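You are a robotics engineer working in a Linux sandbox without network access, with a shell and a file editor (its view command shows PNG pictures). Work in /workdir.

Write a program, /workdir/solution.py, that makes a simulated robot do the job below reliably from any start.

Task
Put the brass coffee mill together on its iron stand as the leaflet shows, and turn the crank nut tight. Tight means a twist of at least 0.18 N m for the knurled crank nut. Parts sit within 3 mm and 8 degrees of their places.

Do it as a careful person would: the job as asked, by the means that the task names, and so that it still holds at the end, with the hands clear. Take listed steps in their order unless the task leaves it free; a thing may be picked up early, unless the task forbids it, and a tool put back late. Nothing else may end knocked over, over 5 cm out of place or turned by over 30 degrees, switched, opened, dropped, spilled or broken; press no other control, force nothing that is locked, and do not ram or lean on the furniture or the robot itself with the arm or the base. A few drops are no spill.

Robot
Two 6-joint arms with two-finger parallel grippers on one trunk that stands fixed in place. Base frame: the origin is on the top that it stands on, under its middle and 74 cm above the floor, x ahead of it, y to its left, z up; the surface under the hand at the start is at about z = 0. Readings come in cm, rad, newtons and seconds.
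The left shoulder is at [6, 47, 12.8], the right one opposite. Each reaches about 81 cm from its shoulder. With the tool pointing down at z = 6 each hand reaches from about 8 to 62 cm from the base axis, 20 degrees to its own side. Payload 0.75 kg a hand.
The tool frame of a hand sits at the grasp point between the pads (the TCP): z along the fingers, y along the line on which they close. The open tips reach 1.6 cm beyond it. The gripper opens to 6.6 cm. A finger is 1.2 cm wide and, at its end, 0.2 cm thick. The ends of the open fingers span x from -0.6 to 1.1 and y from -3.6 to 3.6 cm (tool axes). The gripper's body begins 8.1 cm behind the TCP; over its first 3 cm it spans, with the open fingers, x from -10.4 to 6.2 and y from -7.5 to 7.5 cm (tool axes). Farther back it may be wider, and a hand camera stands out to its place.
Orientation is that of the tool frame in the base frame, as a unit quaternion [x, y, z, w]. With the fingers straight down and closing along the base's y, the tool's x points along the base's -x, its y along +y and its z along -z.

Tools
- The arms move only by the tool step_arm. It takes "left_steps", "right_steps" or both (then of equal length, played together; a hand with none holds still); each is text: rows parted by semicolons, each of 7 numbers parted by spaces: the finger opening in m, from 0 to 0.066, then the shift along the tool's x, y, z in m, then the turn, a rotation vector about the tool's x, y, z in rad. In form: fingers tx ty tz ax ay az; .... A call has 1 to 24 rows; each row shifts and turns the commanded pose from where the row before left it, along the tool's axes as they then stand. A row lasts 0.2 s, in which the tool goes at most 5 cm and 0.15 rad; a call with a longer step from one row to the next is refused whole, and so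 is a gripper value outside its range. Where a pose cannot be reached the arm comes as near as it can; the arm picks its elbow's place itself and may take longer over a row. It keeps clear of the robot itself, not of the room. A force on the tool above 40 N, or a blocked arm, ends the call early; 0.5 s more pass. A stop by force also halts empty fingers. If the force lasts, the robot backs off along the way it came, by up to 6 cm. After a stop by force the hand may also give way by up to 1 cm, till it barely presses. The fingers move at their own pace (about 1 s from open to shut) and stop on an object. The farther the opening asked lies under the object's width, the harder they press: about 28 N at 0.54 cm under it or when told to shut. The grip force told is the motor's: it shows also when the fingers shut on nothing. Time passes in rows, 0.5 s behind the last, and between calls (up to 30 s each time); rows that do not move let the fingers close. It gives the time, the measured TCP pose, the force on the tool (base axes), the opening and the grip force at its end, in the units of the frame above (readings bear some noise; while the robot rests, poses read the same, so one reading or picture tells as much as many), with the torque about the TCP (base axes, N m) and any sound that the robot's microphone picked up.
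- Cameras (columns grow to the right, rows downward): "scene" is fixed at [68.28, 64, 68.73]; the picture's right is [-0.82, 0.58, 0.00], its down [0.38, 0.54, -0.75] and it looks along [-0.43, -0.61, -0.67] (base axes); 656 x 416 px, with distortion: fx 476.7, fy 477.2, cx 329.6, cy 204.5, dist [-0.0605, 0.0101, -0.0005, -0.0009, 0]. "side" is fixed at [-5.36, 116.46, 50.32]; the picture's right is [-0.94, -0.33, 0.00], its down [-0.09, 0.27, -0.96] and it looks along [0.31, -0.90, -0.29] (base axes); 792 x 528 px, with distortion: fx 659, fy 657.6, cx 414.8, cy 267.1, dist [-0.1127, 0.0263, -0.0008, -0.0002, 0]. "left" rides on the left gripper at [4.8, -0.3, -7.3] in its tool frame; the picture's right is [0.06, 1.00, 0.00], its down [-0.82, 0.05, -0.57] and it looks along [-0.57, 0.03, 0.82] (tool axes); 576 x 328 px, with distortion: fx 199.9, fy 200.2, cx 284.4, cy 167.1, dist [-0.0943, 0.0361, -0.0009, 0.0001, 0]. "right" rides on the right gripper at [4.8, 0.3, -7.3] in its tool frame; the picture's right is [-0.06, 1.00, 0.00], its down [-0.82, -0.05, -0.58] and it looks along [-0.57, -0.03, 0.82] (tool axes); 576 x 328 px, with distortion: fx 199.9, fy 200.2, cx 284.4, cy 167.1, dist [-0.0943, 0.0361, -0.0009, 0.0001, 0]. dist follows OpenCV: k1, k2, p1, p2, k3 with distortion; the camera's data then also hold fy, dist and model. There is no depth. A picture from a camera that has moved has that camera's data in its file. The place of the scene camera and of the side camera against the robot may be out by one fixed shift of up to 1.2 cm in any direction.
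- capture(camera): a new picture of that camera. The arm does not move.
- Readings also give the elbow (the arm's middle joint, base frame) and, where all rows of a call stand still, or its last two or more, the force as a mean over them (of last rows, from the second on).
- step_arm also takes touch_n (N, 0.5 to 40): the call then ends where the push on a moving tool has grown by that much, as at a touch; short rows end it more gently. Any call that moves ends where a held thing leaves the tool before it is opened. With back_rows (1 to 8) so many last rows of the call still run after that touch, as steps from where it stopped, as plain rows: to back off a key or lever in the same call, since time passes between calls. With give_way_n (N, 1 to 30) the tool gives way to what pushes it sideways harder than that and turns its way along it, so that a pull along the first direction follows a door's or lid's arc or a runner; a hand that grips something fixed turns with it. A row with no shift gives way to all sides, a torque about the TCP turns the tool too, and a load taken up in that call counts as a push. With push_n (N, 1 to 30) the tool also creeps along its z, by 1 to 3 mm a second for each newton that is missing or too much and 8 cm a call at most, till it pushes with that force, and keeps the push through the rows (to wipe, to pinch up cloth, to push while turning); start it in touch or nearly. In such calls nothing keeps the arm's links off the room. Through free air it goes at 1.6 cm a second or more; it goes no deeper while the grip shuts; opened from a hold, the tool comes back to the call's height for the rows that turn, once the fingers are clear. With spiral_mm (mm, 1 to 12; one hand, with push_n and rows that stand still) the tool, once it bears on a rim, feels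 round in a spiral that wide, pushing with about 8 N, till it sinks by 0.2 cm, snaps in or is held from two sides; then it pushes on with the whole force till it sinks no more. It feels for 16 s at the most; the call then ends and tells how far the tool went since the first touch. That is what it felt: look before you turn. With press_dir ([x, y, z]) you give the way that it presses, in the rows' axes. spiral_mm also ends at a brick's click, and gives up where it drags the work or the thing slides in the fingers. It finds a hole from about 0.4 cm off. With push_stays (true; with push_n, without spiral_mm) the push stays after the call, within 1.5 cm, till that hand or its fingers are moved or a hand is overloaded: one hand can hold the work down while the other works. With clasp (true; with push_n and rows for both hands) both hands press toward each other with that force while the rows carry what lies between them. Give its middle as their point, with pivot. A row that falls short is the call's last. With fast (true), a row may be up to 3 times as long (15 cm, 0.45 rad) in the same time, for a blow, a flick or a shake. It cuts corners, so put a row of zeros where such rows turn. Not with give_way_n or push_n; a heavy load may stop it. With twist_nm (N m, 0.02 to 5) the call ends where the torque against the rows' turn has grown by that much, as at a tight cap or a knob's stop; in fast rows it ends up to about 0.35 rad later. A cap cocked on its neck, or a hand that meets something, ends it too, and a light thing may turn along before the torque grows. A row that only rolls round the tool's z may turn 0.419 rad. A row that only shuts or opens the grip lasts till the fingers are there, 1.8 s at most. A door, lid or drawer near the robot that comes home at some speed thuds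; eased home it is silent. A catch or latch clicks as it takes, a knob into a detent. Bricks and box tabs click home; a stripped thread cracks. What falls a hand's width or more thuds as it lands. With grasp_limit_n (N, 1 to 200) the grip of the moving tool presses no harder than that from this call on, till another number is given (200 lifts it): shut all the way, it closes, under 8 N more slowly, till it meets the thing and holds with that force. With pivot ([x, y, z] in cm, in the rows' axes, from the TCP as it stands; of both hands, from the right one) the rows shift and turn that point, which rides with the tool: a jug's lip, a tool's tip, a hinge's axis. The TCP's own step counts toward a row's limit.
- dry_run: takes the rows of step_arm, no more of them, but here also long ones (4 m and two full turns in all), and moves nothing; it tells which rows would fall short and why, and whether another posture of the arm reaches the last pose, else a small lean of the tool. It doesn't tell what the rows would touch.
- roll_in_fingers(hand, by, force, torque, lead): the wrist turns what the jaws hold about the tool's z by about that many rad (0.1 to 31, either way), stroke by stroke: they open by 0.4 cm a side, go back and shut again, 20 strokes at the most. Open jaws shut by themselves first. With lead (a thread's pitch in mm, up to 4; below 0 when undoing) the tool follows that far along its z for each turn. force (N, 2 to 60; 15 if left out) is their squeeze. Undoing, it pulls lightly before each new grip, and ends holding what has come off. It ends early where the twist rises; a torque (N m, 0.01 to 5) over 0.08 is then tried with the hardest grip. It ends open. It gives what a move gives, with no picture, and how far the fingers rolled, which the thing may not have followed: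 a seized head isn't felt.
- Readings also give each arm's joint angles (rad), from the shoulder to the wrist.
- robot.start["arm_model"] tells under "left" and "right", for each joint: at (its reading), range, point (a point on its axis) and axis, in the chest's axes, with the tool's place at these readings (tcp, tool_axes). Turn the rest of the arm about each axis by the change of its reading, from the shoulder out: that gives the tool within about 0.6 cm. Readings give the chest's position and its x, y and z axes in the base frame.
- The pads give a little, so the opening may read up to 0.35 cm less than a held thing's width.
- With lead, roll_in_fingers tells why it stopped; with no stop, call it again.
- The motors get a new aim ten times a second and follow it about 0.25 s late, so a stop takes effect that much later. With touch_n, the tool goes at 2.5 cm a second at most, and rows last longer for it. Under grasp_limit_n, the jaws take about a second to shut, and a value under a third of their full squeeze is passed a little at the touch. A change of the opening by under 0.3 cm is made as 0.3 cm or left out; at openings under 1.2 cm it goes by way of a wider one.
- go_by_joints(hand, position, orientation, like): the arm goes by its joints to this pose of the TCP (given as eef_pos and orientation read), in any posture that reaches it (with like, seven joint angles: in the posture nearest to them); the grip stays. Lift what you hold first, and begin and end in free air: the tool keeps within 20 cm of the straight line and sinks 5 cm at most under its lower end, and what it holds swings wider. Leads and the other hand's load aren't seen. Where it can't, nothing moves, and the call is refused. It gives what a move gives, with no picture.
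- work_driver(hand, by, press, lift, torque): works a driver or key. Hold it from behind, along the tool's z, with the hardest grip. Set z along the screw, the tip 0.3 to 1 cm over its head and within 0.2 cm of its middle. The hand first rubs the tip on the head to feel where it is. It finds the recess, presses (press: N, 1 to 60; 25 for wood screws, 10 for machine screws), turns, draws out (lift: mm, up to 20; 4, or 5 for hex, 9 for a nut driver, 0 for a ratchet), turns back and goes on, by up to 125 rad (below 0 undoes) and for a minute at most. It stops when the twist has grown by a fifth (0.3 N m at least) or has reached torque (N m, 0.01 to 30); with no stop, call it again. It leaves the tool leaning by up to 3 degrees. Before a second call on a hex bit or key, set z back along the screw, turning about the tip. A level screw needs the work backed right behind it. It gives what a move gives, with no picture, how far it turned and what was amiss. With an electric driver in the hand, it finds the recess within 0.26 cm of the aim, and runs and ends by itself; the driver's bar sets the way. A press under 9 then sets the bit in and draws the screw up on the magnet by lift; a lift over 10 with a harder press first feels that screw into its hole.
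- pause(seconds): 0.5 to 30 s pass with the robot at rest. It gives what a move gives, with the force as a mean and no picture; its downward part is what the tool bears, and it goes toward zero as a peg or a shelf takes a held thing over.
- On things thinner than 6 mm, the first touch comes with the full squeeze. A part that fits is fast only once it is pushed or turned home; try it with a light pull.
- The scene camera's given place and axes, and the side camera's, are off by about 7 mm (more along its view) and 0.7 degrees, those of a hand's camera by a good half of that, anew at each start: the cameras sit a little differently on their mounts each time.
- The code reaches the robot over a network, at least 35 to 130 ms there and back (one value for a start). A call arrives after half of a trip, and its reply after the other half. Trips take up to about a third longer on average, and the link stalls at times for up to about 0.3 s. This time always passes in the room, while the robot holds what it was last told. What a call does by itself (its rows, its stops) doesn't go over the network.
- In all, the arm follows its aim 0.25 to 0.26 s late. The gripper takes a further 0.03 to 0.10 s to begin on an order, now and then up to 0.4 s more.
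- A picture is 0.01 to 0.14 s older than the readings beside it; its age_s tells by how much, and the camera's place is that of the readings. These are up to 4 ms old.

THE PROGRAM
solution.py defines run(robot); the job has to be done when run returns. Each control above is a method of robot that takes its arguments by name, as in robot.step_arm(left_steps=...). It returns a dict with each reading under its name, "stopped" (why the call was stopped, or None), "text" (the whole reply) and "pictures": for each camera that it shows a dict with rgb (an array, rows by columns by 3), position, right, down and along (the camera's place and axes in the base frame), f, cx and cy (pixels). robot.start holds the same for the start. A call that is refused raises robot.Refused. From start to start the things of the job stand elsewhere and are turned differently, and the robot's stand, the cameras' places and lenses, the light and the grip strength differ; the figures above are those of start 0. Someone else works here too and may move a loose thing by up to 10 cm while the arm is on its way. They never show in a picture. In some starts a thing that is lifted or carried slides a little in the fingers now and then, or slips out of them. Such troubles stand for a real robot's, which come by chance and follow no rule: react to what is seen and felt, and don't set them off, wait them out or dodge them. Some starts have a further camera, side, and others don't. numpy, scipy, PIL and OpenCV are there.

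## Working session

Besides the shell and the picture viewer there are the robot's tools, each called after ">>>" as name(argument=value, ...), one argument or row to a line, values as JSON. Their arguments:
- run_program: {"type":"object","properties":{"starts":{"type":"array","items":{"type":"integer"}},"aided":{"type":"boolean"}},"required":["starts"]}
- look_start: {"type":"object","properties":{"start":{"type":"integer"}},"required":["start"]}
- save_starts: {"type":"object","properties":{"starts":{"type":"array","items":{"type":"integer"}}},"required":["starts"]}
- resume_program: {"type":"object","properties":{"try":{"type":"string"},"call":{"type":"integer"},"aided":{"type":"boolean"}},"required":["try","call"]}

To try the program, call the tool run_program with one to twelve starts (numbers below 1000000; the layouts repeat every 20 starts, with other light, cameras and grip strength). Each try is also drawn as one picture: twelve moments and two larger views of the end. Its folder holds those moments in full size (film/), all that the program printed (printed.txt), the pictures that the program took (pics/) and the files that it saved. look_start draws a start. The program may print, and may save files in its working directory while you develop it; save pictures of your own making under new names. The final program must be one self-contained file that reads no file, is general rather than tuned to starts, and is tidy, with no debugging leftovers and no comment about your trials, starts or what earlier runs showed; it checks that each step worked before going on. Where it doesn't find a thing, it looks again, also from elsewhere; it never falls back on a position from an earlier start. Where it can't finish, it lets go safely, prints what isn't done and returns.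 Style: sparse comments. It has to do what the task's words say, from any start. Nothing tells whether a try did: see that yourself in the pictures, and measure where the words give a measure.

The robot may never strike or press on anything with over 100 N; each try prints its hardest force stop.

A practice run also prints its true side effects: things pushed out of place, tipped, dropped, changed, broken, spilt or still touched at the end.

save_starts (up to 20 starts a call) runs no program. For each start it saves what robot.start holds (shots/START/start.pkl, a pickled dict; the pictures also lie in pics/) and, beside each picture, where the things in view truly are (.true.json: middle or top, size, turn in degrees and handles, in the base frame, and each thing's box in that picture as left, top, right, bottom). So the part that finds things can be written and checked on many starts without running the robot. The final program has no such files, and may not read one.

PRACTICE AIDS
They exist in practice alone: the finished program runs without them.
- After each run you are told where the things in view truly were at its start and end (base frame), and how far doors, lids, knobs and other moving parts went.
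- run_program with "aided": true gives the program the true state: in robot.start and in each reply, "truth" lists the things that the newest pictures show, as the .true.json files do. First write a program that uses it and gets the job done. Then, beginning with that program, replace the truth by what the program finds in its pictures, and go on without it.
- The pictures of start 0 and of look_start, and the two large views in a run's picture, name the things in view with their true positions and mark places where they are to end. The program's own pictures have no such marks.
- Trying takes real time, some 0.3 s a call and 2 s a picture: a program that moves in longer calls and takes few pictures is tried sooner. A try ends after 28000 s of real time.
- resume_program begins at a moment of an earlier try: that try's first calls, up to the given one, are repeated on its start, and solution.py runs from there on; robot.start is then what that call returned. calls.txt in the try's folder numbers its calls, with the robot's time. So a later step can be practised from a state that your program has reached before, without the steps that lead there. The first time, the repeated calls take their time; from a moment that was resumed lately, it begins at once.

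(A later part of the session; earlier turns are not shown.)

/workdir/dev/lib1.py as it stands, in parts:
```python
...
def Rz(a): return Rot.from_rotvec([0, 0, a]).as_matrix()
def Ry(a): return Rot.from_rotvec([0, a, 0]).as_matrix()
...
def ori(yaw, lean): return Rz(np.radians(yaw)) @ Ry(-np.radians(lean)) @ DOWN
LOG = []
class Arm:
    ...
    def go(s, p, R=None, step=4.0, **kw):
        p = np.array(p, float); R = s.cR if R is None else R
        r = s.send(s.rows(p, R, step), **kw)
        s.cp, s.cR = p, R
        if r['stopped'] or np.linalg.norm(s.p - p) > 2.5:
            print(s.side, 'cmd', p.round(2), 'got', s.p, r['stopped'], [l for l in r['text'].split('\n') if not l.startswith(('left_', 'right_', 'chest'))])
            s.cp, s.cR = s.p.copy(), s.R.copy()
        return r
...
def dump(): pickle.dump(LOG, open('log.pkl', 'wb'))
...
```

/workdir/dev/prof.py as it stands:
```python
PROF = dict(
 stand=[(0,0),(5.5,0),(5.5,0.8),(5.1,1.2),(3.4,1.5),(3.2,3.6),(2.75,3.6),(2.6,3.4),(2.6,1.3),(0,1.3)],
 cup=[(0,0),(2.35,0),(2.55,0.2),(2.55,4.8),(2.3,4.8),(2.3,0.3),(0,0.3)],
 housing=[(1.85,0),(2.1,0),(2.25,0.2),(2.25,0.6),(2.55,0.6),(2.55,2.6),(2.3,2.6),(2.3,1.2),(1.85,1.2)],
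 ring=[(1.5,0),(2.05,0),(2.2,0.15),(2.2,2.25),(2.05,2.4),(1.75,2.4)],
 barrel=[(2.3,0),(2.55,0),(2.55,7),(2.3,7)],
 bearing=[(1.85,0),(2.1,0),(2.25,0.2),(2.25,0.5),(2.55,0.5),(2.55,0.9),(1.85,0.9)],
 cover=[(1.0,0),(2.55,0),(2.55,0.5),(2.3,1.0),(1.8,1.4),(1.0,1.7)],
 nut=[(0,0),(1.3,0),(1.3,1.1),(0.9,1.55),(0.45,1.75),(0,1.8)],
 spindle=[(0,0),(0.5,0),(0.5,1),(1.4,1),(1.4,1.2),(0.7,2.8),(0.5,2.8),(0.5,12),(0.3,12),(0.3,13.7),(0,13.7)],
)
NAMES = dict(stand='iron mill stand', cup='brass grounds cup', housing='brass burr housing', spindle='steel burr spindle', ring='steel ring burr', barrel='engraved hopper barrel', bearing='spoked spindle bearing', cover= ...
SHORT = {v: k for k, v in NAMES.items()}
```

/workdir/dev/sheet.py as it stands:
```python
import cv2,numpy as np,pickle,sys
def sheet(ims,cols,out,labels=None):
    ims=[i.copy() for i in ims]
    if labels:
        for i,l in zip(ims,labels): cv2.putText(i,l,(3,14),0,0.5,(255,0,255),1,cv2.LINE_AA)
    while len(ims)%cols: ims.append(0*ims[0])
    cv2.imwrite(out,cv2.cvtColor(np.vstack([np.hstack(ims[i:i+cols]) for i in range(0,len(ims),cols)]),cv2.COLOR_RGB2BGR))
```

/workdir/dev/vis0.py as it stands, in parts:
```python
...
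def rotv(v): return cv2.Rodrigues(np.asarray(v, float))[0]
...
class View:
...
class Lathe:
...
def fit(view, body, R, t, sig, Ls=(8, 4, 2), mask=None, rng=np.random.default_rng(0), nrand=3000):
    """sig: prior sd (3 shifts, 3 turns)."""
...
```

>>> run_program(
  starts=[12],
  aided=true,
)

```text
start 12: the program ran to its end; ended at 107 s after 105 calls; force stops 0; side effects: none; picture: runs/006_start12/film.png
truly, at the start (base frame, cm): iron mill stand middle [24.0, -3.0, 3.0], turned -90.0 degrees; brass grounds cup middle [12.4, 11.3, 3.6], turned -123.0 degrees; brass burr housing middle [19.0, 20.0, 2.5], turned -90.0 degrees; steel burr spindle middle [34.0, -16.0, 8.4], turned -90.0 degrees; steel ring burr middle [13.8, -8.9, 2.4], turned 26.0 degrees; engraved hopper barrel middle [27.9, 12.3, 4.7], turned 109.0 degrees; spoked spindle bearing middle [36.1, 19.6, 2.6], turned 92.0 degrees; domed mill cover middle [23.4, -14.7, 2.1], turned 97.0 degrees; brass mill crank middle [29.4, -25.3, 2.9], turned 67.0 degrees; knurled crank nut middle [35.9, -23.2, 2.1], turned 154.0 degrees; white prep board middle [27.0, -3.0, 1.3], turned -90.0 degrees; coffee mill leaflet middle [52.8, -3.0, 13.3], turned -90.0 degrees; olive soap middle [34.0, -46.0, 1.4], turned -90.0 degrees; oblong dish middle [26.0, -46.0, 1.0], turned -90.0 degrees; checked napkin middle [52.3, -45.9, 2.9], its own corners [[54.6, -46.9, 0.1], [50.4, -58.5, 0.1], [56.9, -48.1, 0.8], [51.5, -32.6, 0.1]], 17% lying open
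truly, at the end (base frame, cm): iron mill stand middle [33.5, -5.3, 3.0], turned -86.0 degrees; brass grounds cup middle [12.4, 11.3, 3.6], turned -123.0 degrees; brass burr housing middle [19.0, 20.0, 2.5], turned -90.0 degrees; steel burr spindle middle [34.0, -16.0, 8.4], turned -90.0 degrees; steel ring burr middle [13.8, -8.9, 2.4], turned 26.0 degrees; engraved hopper barrel middle [27.9, 12.3, 4.7], turned 109.0 degrees; spoked spindle bearing middle [36.1, 19.6, 2.6], turned 92.0 degrees; domed mill cover middle [23.4, -14.7, 2.1], turned 97.0 degrees; brass mill crank middle [29.4, -25.3, 2.9], turned 67.0 degrees; knurled crank nut middle [35.9, -23.2, 2.1], turned 154.0 degrees; white prep board middle [27.0, -3.0, 1.3], turned -90.0 degrees; coffee mill leaflet middle [52.8, -3.0, 13.3], turned -90.0 degrees; oblong dish middle [26.0, -46.0, 1.0], turned -90.0 degrees
5 13.87] [3.0, -6.1, 1.1]
after dither [32.02  3.06 13.73] [-0.4, 1.5, -0.5]
before dither [31.91  2.75 13.24] [3.5, -7.2, 0.5]
after dither [31.98  3.1  13.7 ] [-1.5, 1.3, -0.3]
before dither [32.04  2.98 13.58] [3.4, -6.4, 0.6]
after dither [31.96  3.07 13.55] [0.9, -1.5, -0.8]
start [35.74  3.13  7.09] [-4.9, 8.1, -0.3]
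touch 1 [35.8   3.03  6.69] stopped in row 4 (left hand): the force on the tool changed by as much as was asked; the commanded pose now lies on the row's line, as far along as the tool got [-2.7, 4.6, -1.3] ['t: 69.4', "stopped in row 4 (left hand): the force on the tool changed by as much as was asked; the commanded pose now lies on the row's line, as far along as the tool got"]
   still [35.81  3.03  6.71] [-1.6, 3.9, -0.9]
   up 4 [35.81  3.03 10.71] [35.79  3.05  9.51]
start [36.18  2.54  7.84] [-0.1, -1.4, 1.8]
touch 2 [36.22  2.57  3.17] stopped in row 18 (left hand): the force on the tool changed by as much as was asked; the commanded pose now lies on the row's line, as far along as the tool got [-1.3, 2.0, 0.5] ['t: 76.2', "stopped in row 18 (left hand): the force on the tool changed by as much as was asked; the commanded pose now lies on the row's line, as far along as the tool got"]
   still [36.19  2.55  3.17] [-1.2, 0.9, -0.8]
   up 4 [36.19  2.55  7.17] [35.98  2.87  5.94]
start [35.84  3.06  6.01] [1.7, -2.7, -2.8]
touch 4 [36.01  2.92  5.91] stopped in row 4 (left hand): the force on the tool changed by as much as was asked; the commanded pose now lies on the row's line, as far along as the tool got [1.4, -1.8, -0.3] ['t: 80.0', "stopped in row 4 (left hand): the force on the tool changed by as much as was asked; the commanded pose now lies on the row's line, as far along as the tool got"]
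   still [36.01  2.99  5.91] [-0.2, 0.2, -0.8]
   up 4 [36.01  2.99  9.91] [35.77  3.36  8.85]
start [36.01  2.97  7.58] [2.0, -2.9, 1.8]
touch 8 [36.16  2.68  3.18] stopped in row 19 (left hand): the force on the tool changed by as much as was asked; the commanded pose now lies on the row's line, as far along as the tool got [-1.0, 1.4, -0.8] ['t: 86.9', "stopped in row 19 (left hand): the force on the tool changed by as much as was asked; the commanded pose now lies on the row's line, as far along as the tool got"]
   still [36.14  2.66  3.18] [-1.4, 1.2, -1.0]
   up 4 [36.14  2.66  7.18] [36.01  2.88  6.02]
push [36.77  1.74  3.16] None [-3.9, 4.0, 7.0] ['t: 93.2']
   up 4 [36.77  1.74  7.16] [36.57  2.07  4.76]
every row is in reach
```

```bash
cd /workdir; head -62 runs/006_start12/printed.txt; python3 -c "
import sys; sys.path.insert(0,'dev')
from sheet import *
L=pickle.load(open('runs/006_start12/log.pkl','rb'))
for l in L: print(l['tag'],[t['centre'] for t in l['truth'] if 'stand' in t['name']])
M=[L[i] for i in (0,2,5,7,8,9)]
sheet([cv2.resize((255*(l['pic']['rgb'][::-1,::-1]/255.)**0.55).astype(np.uint8),None,fx=1.4,fy=1.4,interpolation=cv2.INTER_CUBIC) for l in M],2,f'pics/a.png',[l['tag'] for l in M])
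"
```

```text
0.066 6.6 0.0 4.7
0.05 4.99 0.0 5.7
0.04 4.0 0.1 6.7
0.025 2.5 0.0 7.8
0.012 1.2 0.1 8.8
0.0 0.0 22.0 9.8
0.066 6.55 0.1 11.4
axis 0
[[ 0.15  0.    0.    0.07  0.12  0.02 -3.5   6.2  -1.9 ]
 [ 0.3   0.    0.    0.07  0.11  0.03 -1.9   5.   -0.7 ]
 [ 0.45  0.    0.    0.05  0.11 -0.02 -3.7   5.6  -2.1 ]
 [ 0.6   0.    0.    0.21  0.02 -0.07 -4.3   6.8  -1.7 ]
 [ 0.75  0.    0.    0.42  0.1  -0.09 -4.4   7.2  -1.5 ]
 [ 0.9   0.    0.    0.5   0.05 -0.09 -4.4   6.4  -2.6 ]
 [ 0.75  0.    0.    0.55  0.05 -0.06 -2.2   5.   -0.5 ]
 [ 0.6   0.    0.    0.55  0.05 -0.05 -2.6   2.4  -0.3 ]
 [ 0.45  0.    0.    0.55  0.05 -0.05  2.   -2.    0.7 ]
 [ 0.3   0.    0.    0.56  0.05 -0.05  2.4  -3.    1.6 ]
 [ 0.15  0.    0.    0.52  0.07 -0.13  3.1  -3.6   1.5 ]
 [ 0.    0.    0.    0.3   0.1  -0.34  3.5  -6.7   1.5 ]
 [-0.15  0.    0.    0.23  0.05 -0.34  3.8  -6.2   0.7 ]
 [-0.3   0.    0.    0.05  0.06 -0.61  4.5  -6.8   1.7 ]
 [-0.15  0.    0.    0.06  0.04 -0.6   4.3  -6.6   0.9 ]
 [ 0.    0.    0.    0.05  0.04 -0.6   3.6  -4.3  -0.1 ]]
axis 1
[[ 0.    0.15  0.    0.05  0.05 -0.6   1.7  -5.6   0.1 ]
 [ 0.    0.3   0.   -0.02  0.16 -0.73  3.8  -7.3   0.5 ]
 [ 0.    0.45  0.   -0.1   0.25 -0.72  4.4  -8.1   0.6 ]
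 [ 0.    0.6   0.   -0.13  0.39 -0.7   3.5  -7.8   0.6 ]
 [ 0.    0.75  0.   -0.06  0.57 -0.67  3.7  -8.2   0.  ]
 [ 0.    0.9   0.   -0.09  0.67 -0.69  3.7  -8.6   0.9 ]
 [ 0.    0.75  0.   -0.09  0.68 -0.69  2.6  -6.6  -1.3 ]
 [ 0.    0.6   0.   -0.11  0.72 -0.69 -0.6   0.8  -2.  ]
 [ 0.    0.45  0.   -0.1   0.72 -0.64 -2.1   4.1  -3.2 ]
 [ 0.    0.3   0.   -0.03  0.6  -0.39 -2.8   5.3  -1.8 ]
 [ 0.    0.15  0.    0.03  0.5  -0.18 -3.8   6.5  -1.5 ]
 [ 0.    0.    0.    0.12  0.39 -0.06 -3.5   6.9  -1.4 ]
 [ 0.   -0.15  0.    0.16  0.19 -0.06 -3.7   7.4  -1.5 ]
 [ 0.   -0.3   0.    0.09  0.13 -0.06 -4.1   7.5  -1.7 ]
 [ 0.   -0.15  0.    0.09  0.12 -0.05  0.    2.   -1.4 ]
 [ 0.    0.    0.    0.09  0.11 -0.05 -1.2   1.4   0.3 ]]
axis 2
[[ 0.    0.    0.15  0.08  0.12 -0.05 -1.    1.7  -1.5 ]
 [ 0.    0.    0.3   0.04  0.18 -0.08 -2.1   3.7  -1.  ]
 [ 0.    0.    0.45  0.01  0.25 -0.07 -2.5   5.   -2.5 ]
 [ 0.    0.    0.6  -0.01  0.28 -0.07 -1.6   3.2  -2.5 ]
 [ 0.    0.    0.75 -0.02  0.31 -0.07 -0.9   2.9  -3.1 ]
 [ 0.    0.    0.9   0.02  0.25  0.22 -2.9   3.3  -2.7 ]
 [ 0.    0.    0.75  0.05  0.19  0.26  0.1  -0.6  -0.7 ]
 [ 0.    0.    0.6   0.06  0.17  0.28 -0.6   1.4  -0.6 ]
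 [ 0.    0.    0.45  0.1   0.06  0.32  1.7  -2.1   0.8 ]
 [ 0.    0.    0.3   0.15 -0.02  0.33  2.   -3.2   1.9 ]
 [ 0.    0.    0.15  0.15 -0.01  0.23  1.8  -3.2   2.8 ]
 [ 0.    0.    0.    0.16 -0.03  0.22  0.8  -1.3   1.  ]
 [ 0.    0.   -0.15  0.15 -0.07  0.14  1.6  -3.2   2.1 ]
 [ 0.    0.   -0.3   0.18 -0.12  0.12  0.4  -0.9   1.7 ]
 [ 0.    0.   -0.15  0.16 -0.1   0.09  0.8  -0.1   0.1 ]
 [ 0.    0.    0.    0.11 -0.01  0.06  0.1   0.2   1.5 ]]
before dither [32.32  3.15 13.87] [3.0, -6.1, 1.1]
after dither [32.02  3.06 13.73] [-0.4, 1.5, -0.5]
before dither [31.91  2.75 13.24] [3.5, -7.2, 0.5]
after dither [31.98  3.1  13.7 ] [-1.5, 1.3, -0.3]
fingers 0.066 [[24.0, -3.0, 3.0]]
fingers 0.05 [[24.0, -3.0, 3.0]]
fingers 0.04 [[24.0, -3.0, 3.0]]
fingers 0.025 [[24.0, -3.0, 3.0]]
fingers 0.012 [[24.0, -3.0, 3.0]]
fingers 0 [[24.0, -3.0, 3.0]]
fingers 0.066 [[24.0, -3.0, 3.0]]
gripper 90 [[33.5, -5.3, 3.0]]
gripper 45 [[33.5, -5.3, 3.0]]
gripper 0 [[33.5, -5.3, 3.0]]
```

View /workdir/pics/a.png

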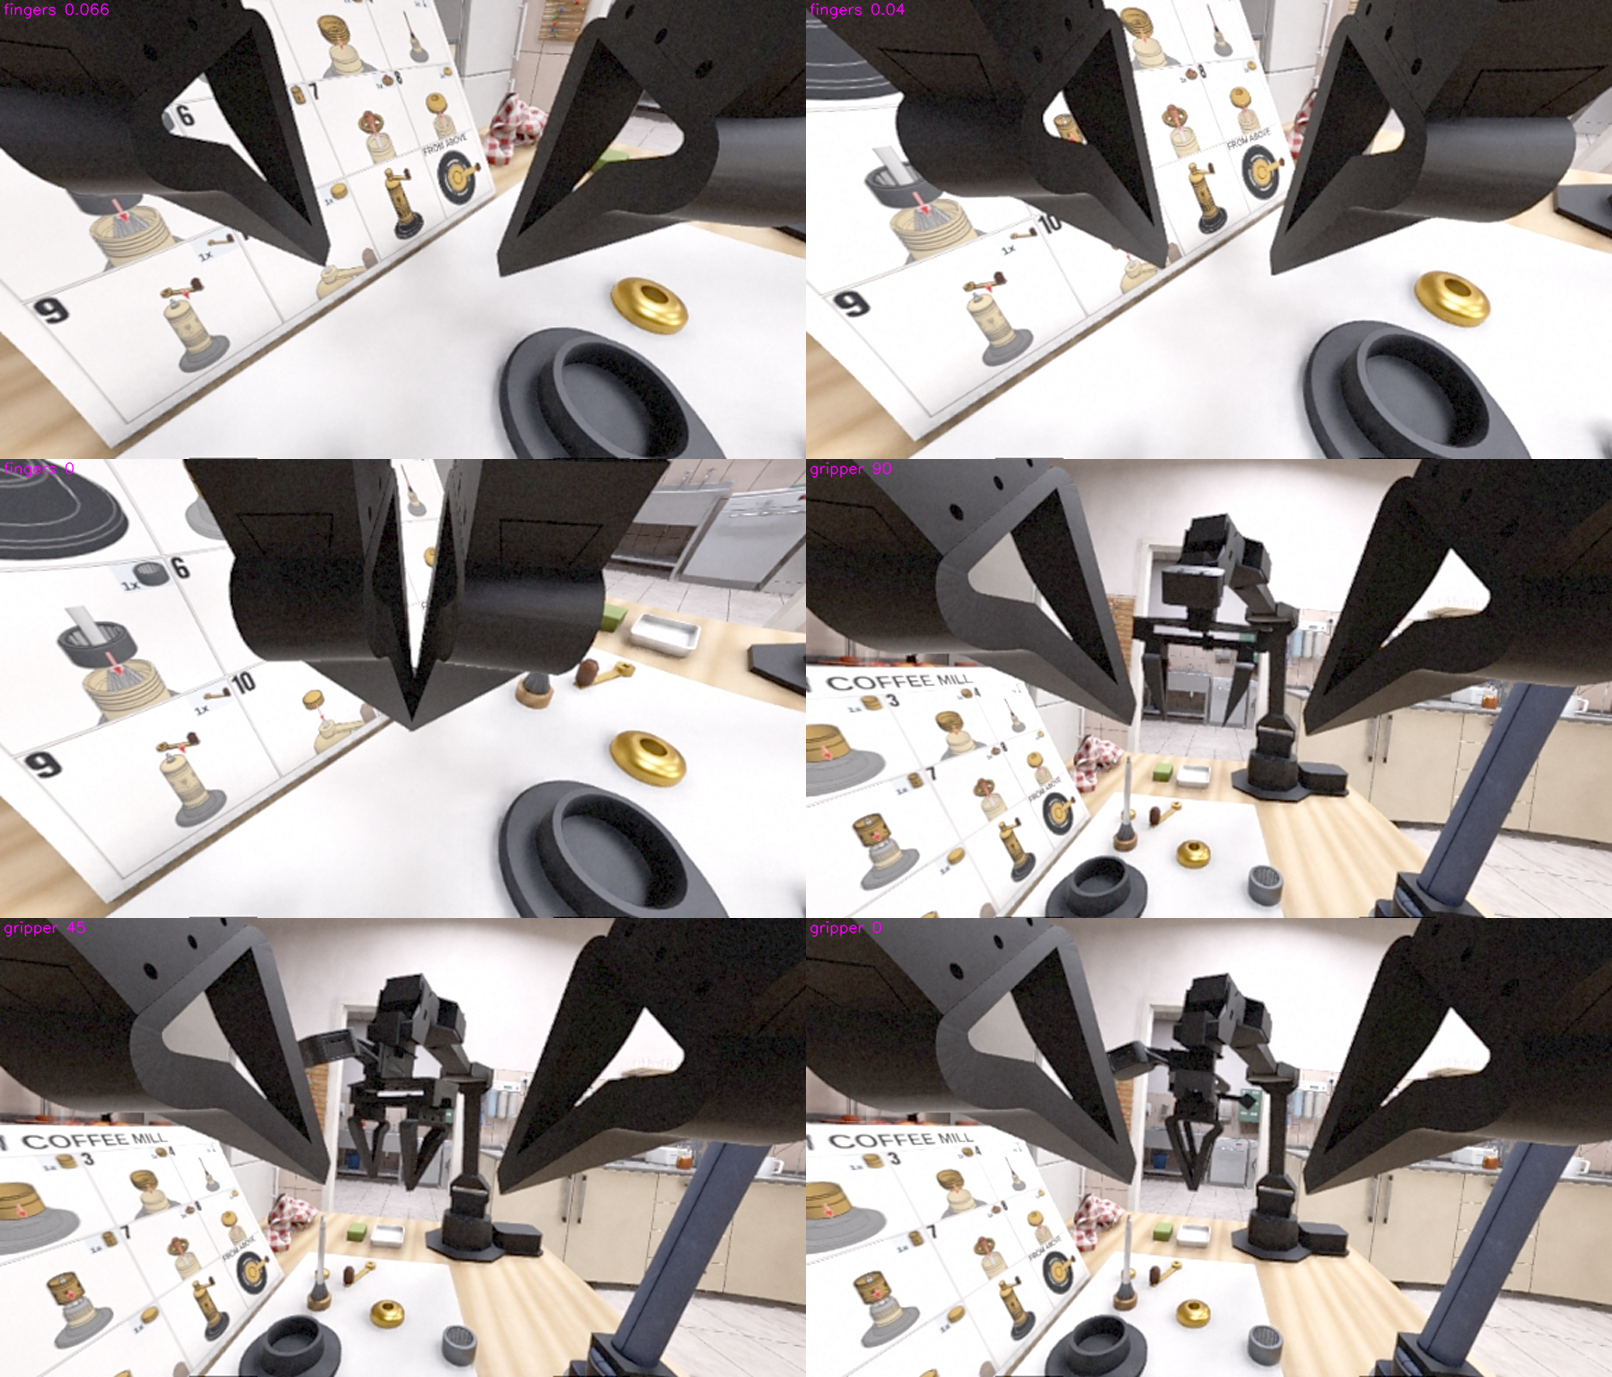

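```bash
cd /workdir; cat > dev/kin0.py <<'EOF'
UPPER, FORE, HAND, KINK = 30.594, 30.0, 19.97, 0.1974
def fk(sh, q):
    A = Rz(q[0]); F = A @ Ry(q[1] + q[2])
    R = F @ Rz(q[3]) @ Ry(q[4]) @ Rz(q[5])
    return sh + (A @ Ry(q[1] + KINK))[:, 2] * UPPER + F[:, 2] * FORE + R[:, 2] * HAND, R
def ik(sh, p, R):
    w = p - R[:, 2] * HAND - sh
    r, d = np.hypot(w[0], w[1]), np.linalg.norm(w)
    if d > UPPER + FORE - 1e-3: return None
    az = np.arctan2(w[1], w[0]); up = np.arctan2(r, w[2])
    a = up - np.arccos((UPPER ** 2 + d * d - FORE ** 2) / (2 * UPPER * d))
    b = up + np.arccos((FORE ** 2 + d * d - UPPER ** 2) / (2 * FORE * d))
    M = (Rz(az) @ Ry(b)).T @ R
    return np.array([az, a - KINK, b - a + KINK, np.arctan2(M[1, 2], M[0, 2]), np.arccos(M[2, 2]), np.arctan2(M[2, 1], -M[2, 0])])
EOF
cat dev/lib1.py dev/kin0.py > solution.py; sed -i 's/%.5f/%.7f/' solution.py dev/lib1.py; cat >> solution.py <<'EOF'

def run(robot):
    np.set_printoptions(suppress=True, linewidth=200, precision=4)
    L, R = Arm(robot, 'left'), Arm(robot, 'right')
    rng = np.random.default_rng(1)
    for A in (L, R):
        print(ik(A.sh, A.p, A.R), A.r[A.side + '_joint angles'])
    R.go([25, -30, 26], ori(40, 0))
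    for A, poses in ((L, (([22, 25, 14], 0), ([30, 2, 20], 30))), (R, (([22, -28, 14], 10), ([28, -2, 24], 20)))):
        for p, lean in poses:
            A.go(p, ori(A.az(p), lean))
            q0 = ik(A.sh, A.cp, A.cR); q = q0.copy(); sg = np.ones(6)
            for k in range(36):
                sg = np.where(rng.random(6) < 0.35, -np.sign(q - q0 + 1e-9), sg)
                q = q + sg * np.array([.005, .007, .007, .012, .012, .012]) * rng.uniform(0.3, 2.0, 6)
                r = A.go(*fk(A.sh, q))
                LOG.append(dict(side=A.side, pose=p, qc=q, qm=ik(A.sh, A.p, A.R), qr=r[A.side + '_joint angles'], F=r[A.side + '_contact_force'], M=r[A.side + '_wrist_torque']))
        A.go([22, A.sh[1] * 0.6, 26], ori(0, 0))
    dump()
EOF
```

```text
(no output)
```

>>> run_program(
  starts=[12,6],
)

```text
start 12: the program ran to its end; ended at 126 s after 151 calls; force stops 0; side effects: none; picture: runs/007_start12/film.png
truly, at the start (base frame, cm): iron mill stand middle [24.0, -3.0, 3.0], turned -90.0 degrees; brass grounds cup middle [12.4, 11.3, 3.6], turned -123.0 degrees; brass burr housing middle [19.0, 20.0, 2.5], turned -90.0 degrees; steel burr spindle middle [34.0, -16.0, 8.4], turned -90.0 degrees; steel ring burr middle [13.8, -8.9, 2.4], turned 26.0 degrees; engraved hopper barrel middle [27.9, 12.3, 4.7], turned 109.0 degrees; spoked spindle bearing middle [36.1, 19.6, 2.6], turned 92.0 degrees; domed mill cover middle [23.4, -14.7, 2.1], turned 97.0 degrees; brass mill crank middle [29.4, -25.3, 2.9], turned 67.0 degrees; knurled crank nut middle [35.9, -23.2, 2.1], turned 154.0 degrees; white prep board middle [27.0, -3.0, 1.3], turned -90.0 degrees; coffee mill leaflet middle [52.8, -3.0, 13.3], turned -90.0 degrees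; olive soap middle [34.0, -46.0, 1.4], turned -90.0 degrees; oblong dish middle [26.0, -46.0, 1.0], turned -90.0 degrees; checked napkin middle [52.3, -45.9, 2.9], its own corners [[54.6, -46.9, 0.1], [50.4, -58.5, 0.1], [56.9, -48.1, 0.8], [51.5, -32.6, 0.1]], 17% lying open
truly, at the end (base frame, cm): iron mill stand middle [24.0, -3.0, 3.0], turned -90.0 degrees; brass grounds cup middle [12.4, 11.3, 3.6], turned -123.0 degrees; brass burr housing middle [19.0, 20.0, 2.5], turned -90.0 degrees; steel burr spindle middle [34.0, -16.0, 8.4], turned -90.0 degrees; steel ring burr middle [13.8, -8.9, 2.4], turned 26.0 degrees; engraved hopper barrel middle [27.9, 12.3, 4.7], turned 109.0 degrees; spoked spindle bearing middle [36.1, 19.6, 2.6], turned 92.0 degrees; domed mill cover middle [23.4, -14.7, 2.1], turned 97.0 degrees; brass mill crank middle [29.4, -25.3, 2.9], turned 67.0 degrees; knurled crank nut middle [35.9, -23.2, 2.1], turned 154.0 degrees; oblong dish middle [26.0, -46.0, 1.0], turned -90.0 degrees; olive soap middle [34.0, -46.0, 1.4], turned -90.0 degrees; white prep board middle [27.0, -3.0, 1.3], turned -90.0 degrees; checked napkin middle [52.3, -45.9, 2.9], its own corners [[54.6, -46.9, 0.1], [50.4, -58.5, 0.1], [56.9, -48.1, 0.8], [51.5, -32.6, 0.1]], 17% lying open; coffee mill leaflet middle [52.8, -3.0, 13.3], turned -90.0 degrees
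[-0.8808  0.1497  1.3862 -0.0006  1.6269 -0.8768] [0.881, 0.152, 0.0, 1.384, 0.002, 1.628, 0.876]
[0.885  0.1625 1.3699 0.0009 1.6332 0.8791] [0.885, 0.162, 0.0, 1.37, 0.002, 1.632, 0.88]

start 6: the program ran to its end; ended at 138 s after 151 calls; force stops 0; side effects: none; picture: runs/007_start6/film.png
truly, at the start (base frame, cm): iron mill stand middle [22.7, -0.7, 3.0], turned 93.0 degrees; brass grounds cup middle [15.9, 12.2, 3.6], turned -114.0 degrees; brass burr housing middle [19.0, 20.0, 2.5], turned -90.0 degrees; steel burr spindle middle [34.0, -16.0, 8.4], turned -90.0 degrees; steel ring burr middle [10.0, -5.3, 1.8], turned -30.0 degrees; engraved hopper barrel middle [35.2, 6.5, 4.7], turned 168.0 degrees; spoked spindle bearing middle [38.0, 28.3, 2.1], turned -28.0 degrees; domed mill cover middle [22.7, -24.4, 2.1], turned -179.0 degrees; brass mill crank middle [36.6, -3.3, 2.9], turned -176.0 degrees; knurled crank nut middle [25.5, -12.4, 2.1], turned 8.0 degrees; coffee mill leaflet middle [52.8, -3.0, 13.3], turned -90.0 degrees; white prep board middle [27.0, -3.0, 1.3], turned -90.0 degrees; olive soap middle [34.0, -46.0, 1.4], turned -90.0 degrees; oblong dish middle [26.0, -46.0, 1.0], turned -90.0 degrees
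truly, at the end (base frame, cm): iron mill stand middle [22.7, -0.7, 3.0], turned 93.0 degrees; brass grounds cup middle [15.9, 12.2, 3.6], turned -114.0 degrees; brass burr housing middle [19.0, 20.0, 2.5], turned -90.0 degrees; steel burr spindle middle [34.0, -16.0, 8.4], turned -90.0 degrees; steel ring burr middle [10.0, -5.3, 1.8], turned -30.0 degrees; engraved hopper barrel middle [35.2, 6.5, 4.7], turned 168.0 degrees; spoked spindle bearing middle [38.0, 28.3, 2.1], turned -28.0 degrees; domed mill cover middle [22.7, -24.4, 2.1], turned -179.0 degrees; brass mill crank middle [36.6, -3.3, 2.9], turned -176.0 degrees; knurled crank nut middle [25.5, -12.4, 2.1], turned 8.0 degrees; oblong dish middle [26.0, -46.0, 1.0], turned -90.0 degrees; olive soap middle [34.0, -46.0, 1.4], turned -90.0 degrees; white prep board middle [27.0, -3.0, 1.3], turned -90.0 degrees; checked napkin middle [52.3, -45.9, 2.9], its own corners [[54.6, -46.9, 0.1], [50.4, -58.5, 0.1], [56.9, -48.1, 0.8], [51.5, -32.6, 0.1]], 17% lying open; coffee mill leaflet middle [52.8, -3.0, 13.3], turned -90.0 degrees
[-0.3717  0.0521  1.4332  0.0002  1.6777 -0.3717] [0.372, 0.052, 0.0, 1.433, 0.0, 1.677, 0.37]
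[0.9451 0.4842 0.8837 0.0007 1.7965 0.9372] [0.946, 0.485, 0.0, 0.883, 0.002, 1.796, 0.935]
```

```bash
cd /workdir; cat > dev/plot.py <<'EOF'
import numpy as np, cv2
def plot(series, w=300, h=170, title='', dots=True):
    im=np.full((h,w,3),255,np.uint8)
    X=np.concatenate([s[0] for s in series]);Y=np.concatenate([s[1] for s in series])
    x0,x1,y0,y1=X.min(),X.max()+1e-9,Y.min(),Y.max()+1e-9
    cols=[(200,0,0),(0,130,0),(0,0,220),(200,120,0),(150,0,150),(0,150,150)]
    for s,c in zip(series,cols*5):
        P=np.c_[10+(np.array(s[0])-x0)/(x1-x0)*(w-20),h-14-(np.array(s[1])-y0)/(y1-y0)*(h-34)].astype(np.int32)
        cv2.polylines(im,[P],False,c,1,cv2.LINE_AA)
        if dots:
            for p in P: cv2.circle(im,tuple(map(int,p)),2,c,-1)
    cv2.putText(im,'%s y[%.3g,%.3g]'%(title,y0,y1),(3,12),0,0.4,(0,0,0),1,cv2.LINE_AA)
    cv2.putText(im,'x[%.3g,%.3g]'%(x0,x1),(3,h-2),0,0.4,(0,0,0),1,cv2.LINE_AA)
    return im
EOF
python3 -c "
import sys; sys.path.insert(0,'dev')
from sheet import *
from plot import *
ims=[]
for s in (12,6):
  L=pickle.load(open(f'runs/007_start{s}/log.pkl','rb'))
  for k in range(4):
    M=L[k*36:k*36+36]
    qc=np.array([m['qc'] for m in M])*1e3;qm=np.array([m['qm'] for m in M])*1e3
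    for j in range(6): ims.append(plot([(qm[:,j]-qm[0,j],qc[:,j]-qm[:,j])],title=f'{s} {M[0][\"side\"]} j{j}'))
sheet(ims,6,'pics/a.png')
"
```

```text
(no output)
```

View /workdir/pics/a.png

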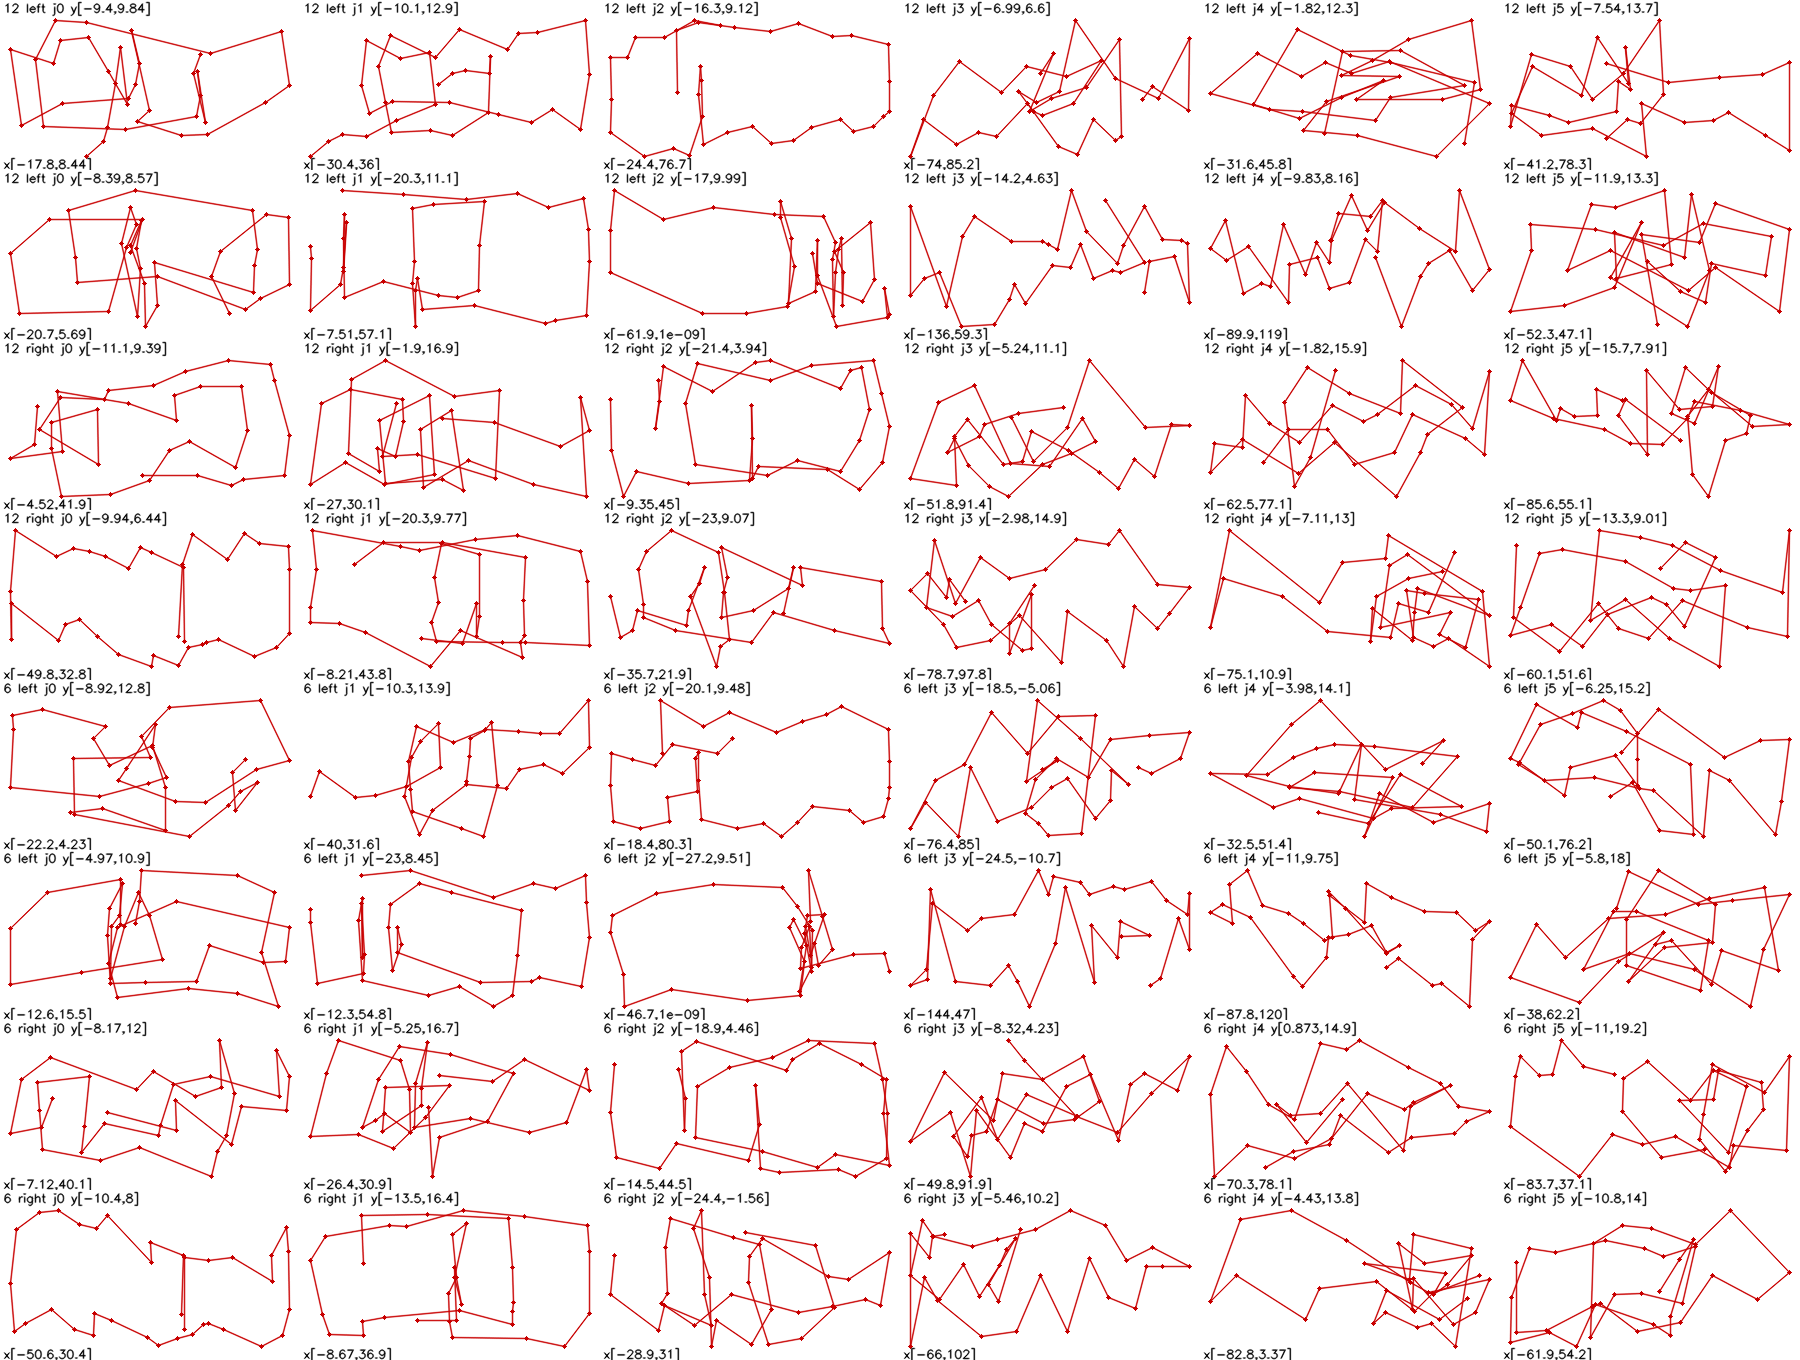

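```bash
cd /workdir; cat > dev/t2.py <<'EOF'
import sys; sys.path.insert(0,'dev')
exec(open('dev/lib1.py').read()); exec(open('dev/kin0.py').read())
from sheet import *
from plot import *
np.set_printoptions(suppress=True,linewidth=200,precision=2)
def jac(sh,q):
    p,R=fk(sh,q); J=np.zeros((6,6))
    for j in range(6):
        d=np.zeros(6); d[j]=1e-5; p2,R2=fk(sh,q+d)
        J[:3,j]=(p2-p)/1e-5/100; J[3:,j]=Rot.from_matrix(R2@R.T).as_rotvec()/1e-5
    return J
ims=[]
for s in (12,6):
  L=pickle.load(open(f'runs/007_start{s}/log.pkl','rb'))
  for k in range(4):
    M=L[k*36:k*36+36]
    sh=np.array([6,47 if M[0]['side']=='left' else -47,12.8])
    qc=np.array([m['qc'] for m in M]);qm=np.array([m['qm'] for m in M])
    tau=np.array([jac(sh,m['qm']).T@np.r_[m['F'],m['M']] for m in M])
    e=qc-qm
    K=[np.polyfit(e[:,j],tau[:,j],1) for j in range(6)]
    print(s,M[0]['side'],'K',np.array([k[0] for k in K]),'tau sd',tau.std(0),'res mrad',np.array([np.std(tau[:,j]-np.polyval(K[j],e[:,j]))/abs(K[j][0])*1e3 for j in range(6)]))
    if k%2: 
      for j in range(6): ims.append(plot([(qm[:,j]*1e3,-tau[:,j])],title=f'{s} {M[0]["side"]} j{j} tau'))
sheet(ims,6,'pics/a.png')
EOF
python3 dev/t2.py
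```

```text
12 left K [ -25.16   21.7  -162.9   -18.24  -95.46  -10.2 ] tau sd [0.21 0.48 1.58 0.19 0.8  0.07] res mrad [ 6.26 21.17  4.34 10.06  7.68  3.98]
12 left K [ -45.3   -46.56 -173.24   -1.78   -5.8    -5.95] tau sd [0.34 0.91 1.55 0.12 0.9  0.07] res mrad [  5.91  16.79   4.71  68.26 155.55   9.12]
12 right K [ -21.51  -34.23 -144.38  -12.56  -77.67   -5.22] tau sd [0.2  0.58 1.34 0.16 0.64 0.06] res mrad [ 6.88 16.17  3.9  12.52  6.97 11.33]
12 right K [ -45.7   -34.42 -166.74    0.96 -108.34   -7.53] tau sd [0.35 0.97 1.75 0.12 1.17 0.06] res mrad [  5.41  26.56   7.28 125.63   9.55   5.09]
6 left K [ -16.11    3.36 -149.5   -19.69  -10.51   -9.26] tau sd [0.18 0.51 1.52 0.19 0.75 0.07] res mrad [  9.45 151.05   4.94   9.06  71.04   5.38]
6 left K [ -56.31  -54.54 -121.65   -8.71   11.02   -9.  ] tau sd [0.34 0.96 1.35 0.15 0.78 0.07] res mrad [ 4.09 14.82  6.46 16.97 70.23  5.05]
6 right K [ -30.8   -36.88 -122.83  -18.11  -84.02   -7.16] tau sd [0.22 0.48 1.14 0.17 0.6  0.08] res mrad [ 5.05 11.76  4.75  8.7   6.16  7.23]
6 right K [ -36.25  -34.29 -201.8    -2.12 -125.71   -9.71] tau sd [0.35 0.95 1.78 0.13 1.17 0.08] res mrad [ 7.35 25.96  6.1  61.71  8.32  5.03]
```

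View /workdir/pics/a.png

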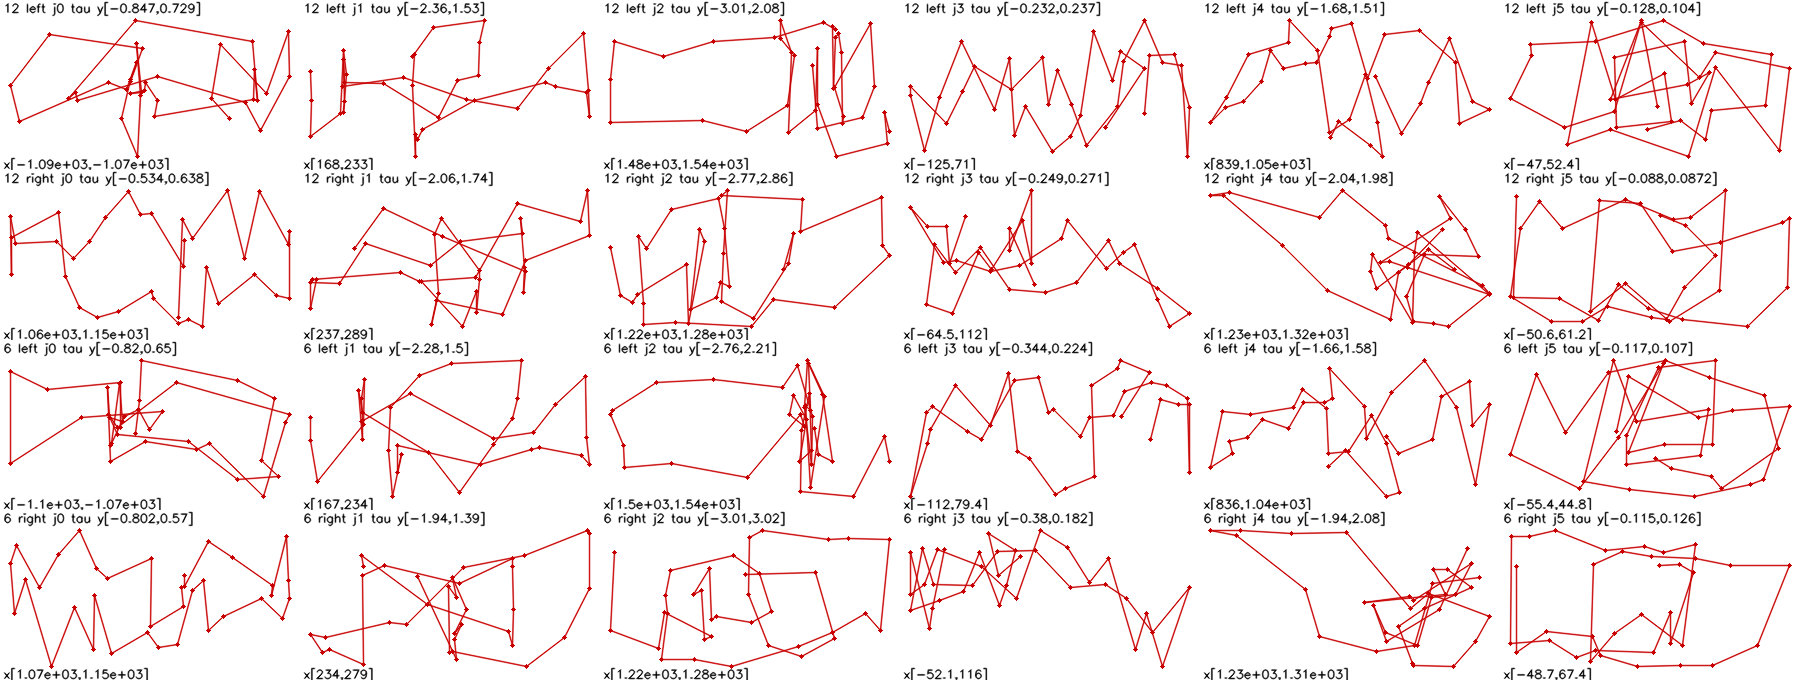

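```bash
cd /workdir; cat > dev/t3.py <<'EOF'
import sys; sys.path.insert(0,'dev')
exec(open('dev/lib1.py').read()); exec(open('dev/kin0.py').read())
from vis0 import *
from prof import *
from scipy.optimize import least_squares
np.set_printoptions(suppress=True,linewidth=200,precision=2)
L=pickle.load(open('runs/005_start7/log.pkl','rb'))
try: obs=pickle.load(open('dev/obs5.pkl','rb'))
except Exception:
  obs=[]
  for l in L:
    n=SHORT[' '.join(l['tag'].split()[:-2])]
    if n in('crank','spindle','nut','cover'): continue
    T={SHORT.get(t['name']):t for t in l['truth']}
    v=View(l['pic']); t0=np.array(T[n]['centre']); t0[2]=T[n]['foot_top_z'][0]
    b=Lathe(PROF[n])
    f=max((fit(v,b,np.eye(3),t0+(k>0)*np.random.randn(3)*.5,[.6,.6,.6,.06,.06,1e-3],Ls=(20,8,4,2,2)) for k in range(8)),key=lambda f:f['score'])
    obs.append(dict(side=l['side'],p=l['p'],R=l['R'],t=f['t'],a=f['R'][:,2],t0=t0,tag=l['tag'],cp=l['cp'],cR=l['cR'],cam=v.p,camR=v.R))
  pickle.dump(obs,open('dev/obs5.pkl','wb'))
for side in('left','right'):
    O=[o for o in obs if o['side']==side]
    sh=np.array([6,47 if side=='left' else -47,12.8])
    print(np.array([o['R'].T@(o['cam']-o['p']) for o in O]).std(0))
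    def res(x):
        out=[]
        for o in O:
            q=ik(sh,o['p'],o['R']); p0,R0=fk(sh,q)
            w=p0-R0[:,2]*HAND-sh; e=fk(sh,q)[0]
            g=np.array([0,np.hypot(w[0],w[1])/50,np.sin(q[1]+q[2]),0,np.sin(q[1]+q[2]+q[4]),0])
            p,R=fk(sh,q+x[:6]+np.array([0,x[6],x[7],0,x[8],0])*g)
            tt=R0.T@(o['t']-p0); aa=R0.T@o['a']
            M=rotv(x[12:15])
            out+= list((p+R@(M@tt+x[9:12])-o['t0'])/0.1)+list((R@M@aa)[:2]/0.015)
        return np.r_[out,x/np.r_[[.03]*6,[.02]*3,[.3]*3,[.007]*3]]
    s=least_squares(res,np.zeros(15),loss='soft_l1')
    print(side,'offs deg',np.degrees(s.x[:6]),'sag deg',np.degrees(s.x[6:9]),'mount',s.x[9:12],np.degrees(s.x[12:]))
    for o,r in zip(O,s.fun[:-15].reshape(-1,5)): print('  %-34s'%o['tag'],r[:3]*.1,np.degrees(r[3:]*.015))
EOF
export OMP_NUM_THREADS=1; python3 dev/t3.py
```

```text
[0.03 0.03 0.05]
left offs deg [-1.4   1.29  0.1   4.45  0.34  3.82] sag deg [ 0.02 -1.59 -0.09] mount [0.98 0.08 0.05] [-0.01  1.44  0.09]
  brass grounds cup 0 14             [ 0.01 -0.09 -0.02] [-0.34 -0.06]
  brass grounds cup 0 3              [-0.01  0.    0.06] [0.47 0.36]
  brass grounds cup -22 3.0          [-0.05  0.22  0.04] [-0.39 -1.3 ]
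  brass grounds cup 25 3.5           [-0.03  0.11  0.09] [ 0.72 -0.32]
  brass grounds cup 45 4             [-0.13  0.07  0.19] [ 0.46 -1.17]
  brass burr housing 0 14            [ 0.11 -0.3  -0.04] [-3.45 -1.68]
  brass burr housing 0 3             [-0.02 -0.21 -0.08] [-0.91  1.67]
  brass burr housing -22 3.0         [-0.03  0.08  0.04] [-2.65 -1.97]
  brass burr housing 25 3.5          [ 0.04 -0.23 -0.05] [-0.4   1.02]
  brass burr housing 45 4            [-0.05 -0.03  0.09] [0.24 0.02]
  spoked spindle bearing 0 14        [-0.06  0.04  0.18] [ 0.34 -1.65]
  spoked spindle bearing 0 3         [-0.01  0.06 -0.04] [0.12 0.72]
  spoked spindle bearing -22 3.0     [-0.13  0.15  0.01] [1.12 0.86]
  spoked spindle bearing 25 3.5      [ 0.07  0.05 -0.05] [-0.12  0.79]
  spoked spindle bearing 45 4        [0.11 0.05 0.01] [-0.2   0.01]
  engraved hopper barrel 0 14        [ 0.02 -0.15 -0.28] [ 0.21 -0.37]
  engraved hopper barrel 0 3         [-0.02 -0.01 -0.1 ] [0.21 0.32]
  engraved hopper barrel -22 3.0     [ 0.42 -0.26  0.6 ] [-1.43  1.  ]
  engraved hopper barrel 25 3.5      [ 0.03  0.01 -0.02] [ 0.09 -0.18]
  engraved hopper barrel 45 4        [-0.07 -0.04 -0.1 ] [ 1.03 -0.62]
[0.04 0.02 0.04]
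right offs deg [-0.46 -1.08  0.08  1.41 -0.22 -1.46] sag deg [ 1.53 -0.36  0.48] mount [-0.47  0.18  0.66] [ 0.02 -0.31 -0.06]
  steel ring burr 0 14               [ 0.07  0.08 -0.12] [1.25 1.08]
  steel ring burr 0 3                [0.02 0.04 0.07] [ 0.3 -0.3]
  steel ring burr -22 3.0            [ 0.06  0.05 -0.09] [0.41 0.52]
  steel ring burr 25 3.5             [ 0.03 -0.    0.07] [-0.21  0.1 ]
  steel ring burr 45 4               [0.04 0.   0.04] [-0.01  0.32]
  iron mill stand 0 14               [-0.04 -0.05  0.07] [-1.11 -0.92]
  iron mill stand 0 3                [-0.06 -0.06  0.07] [-0.32 -0.33]
  iron mill stand -22 3.0            [-0.03 -0.04  0.04] [0.04 0.29]
  iron mill stand 25 3.5             [-0.07 -0.03 -0.12] [ 0.14 -0.04]
  iron mill stand 45 4               [-0.03  0.02 -0.1 ] [0.4  0.24]
```

```bash
cd /workdir; python3 -c "
import sys; sys.path.insert(0,'dev')
from sheet import *
L=pickle.load(open('runs/006_start12/log.pkl','rb'))
ims=[]
for i in (0,3):
    im=(255*(L[i]['pic']['rgb']/255.)**0.6).astype(np.uint8)[110:328,100:480]
    im=cv2.resize(im,None,fx=4,fy=4,interpolation=cv2.INTER_CUBIC)
    for u in range(100,480,20):
        x=int((u-100+.5)*4); cv2.line(im,(x,0),(x,8),(255,0,0)); cv2.putText(im,str(u),(x-12,20),0,0.4,(255,0,0))
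    for v in range(120,328,20):
        y=int((v-110+.5)*4); cv2.line(im,(0,y),(8,y),(255,0,0)); cv2.putText(im,str(v),(10,y+4),0,0.4,(255,0,0))
    ims.append(im)
sheet(ims,1,'pics/a.png')
"
```

```text
(no output)
```

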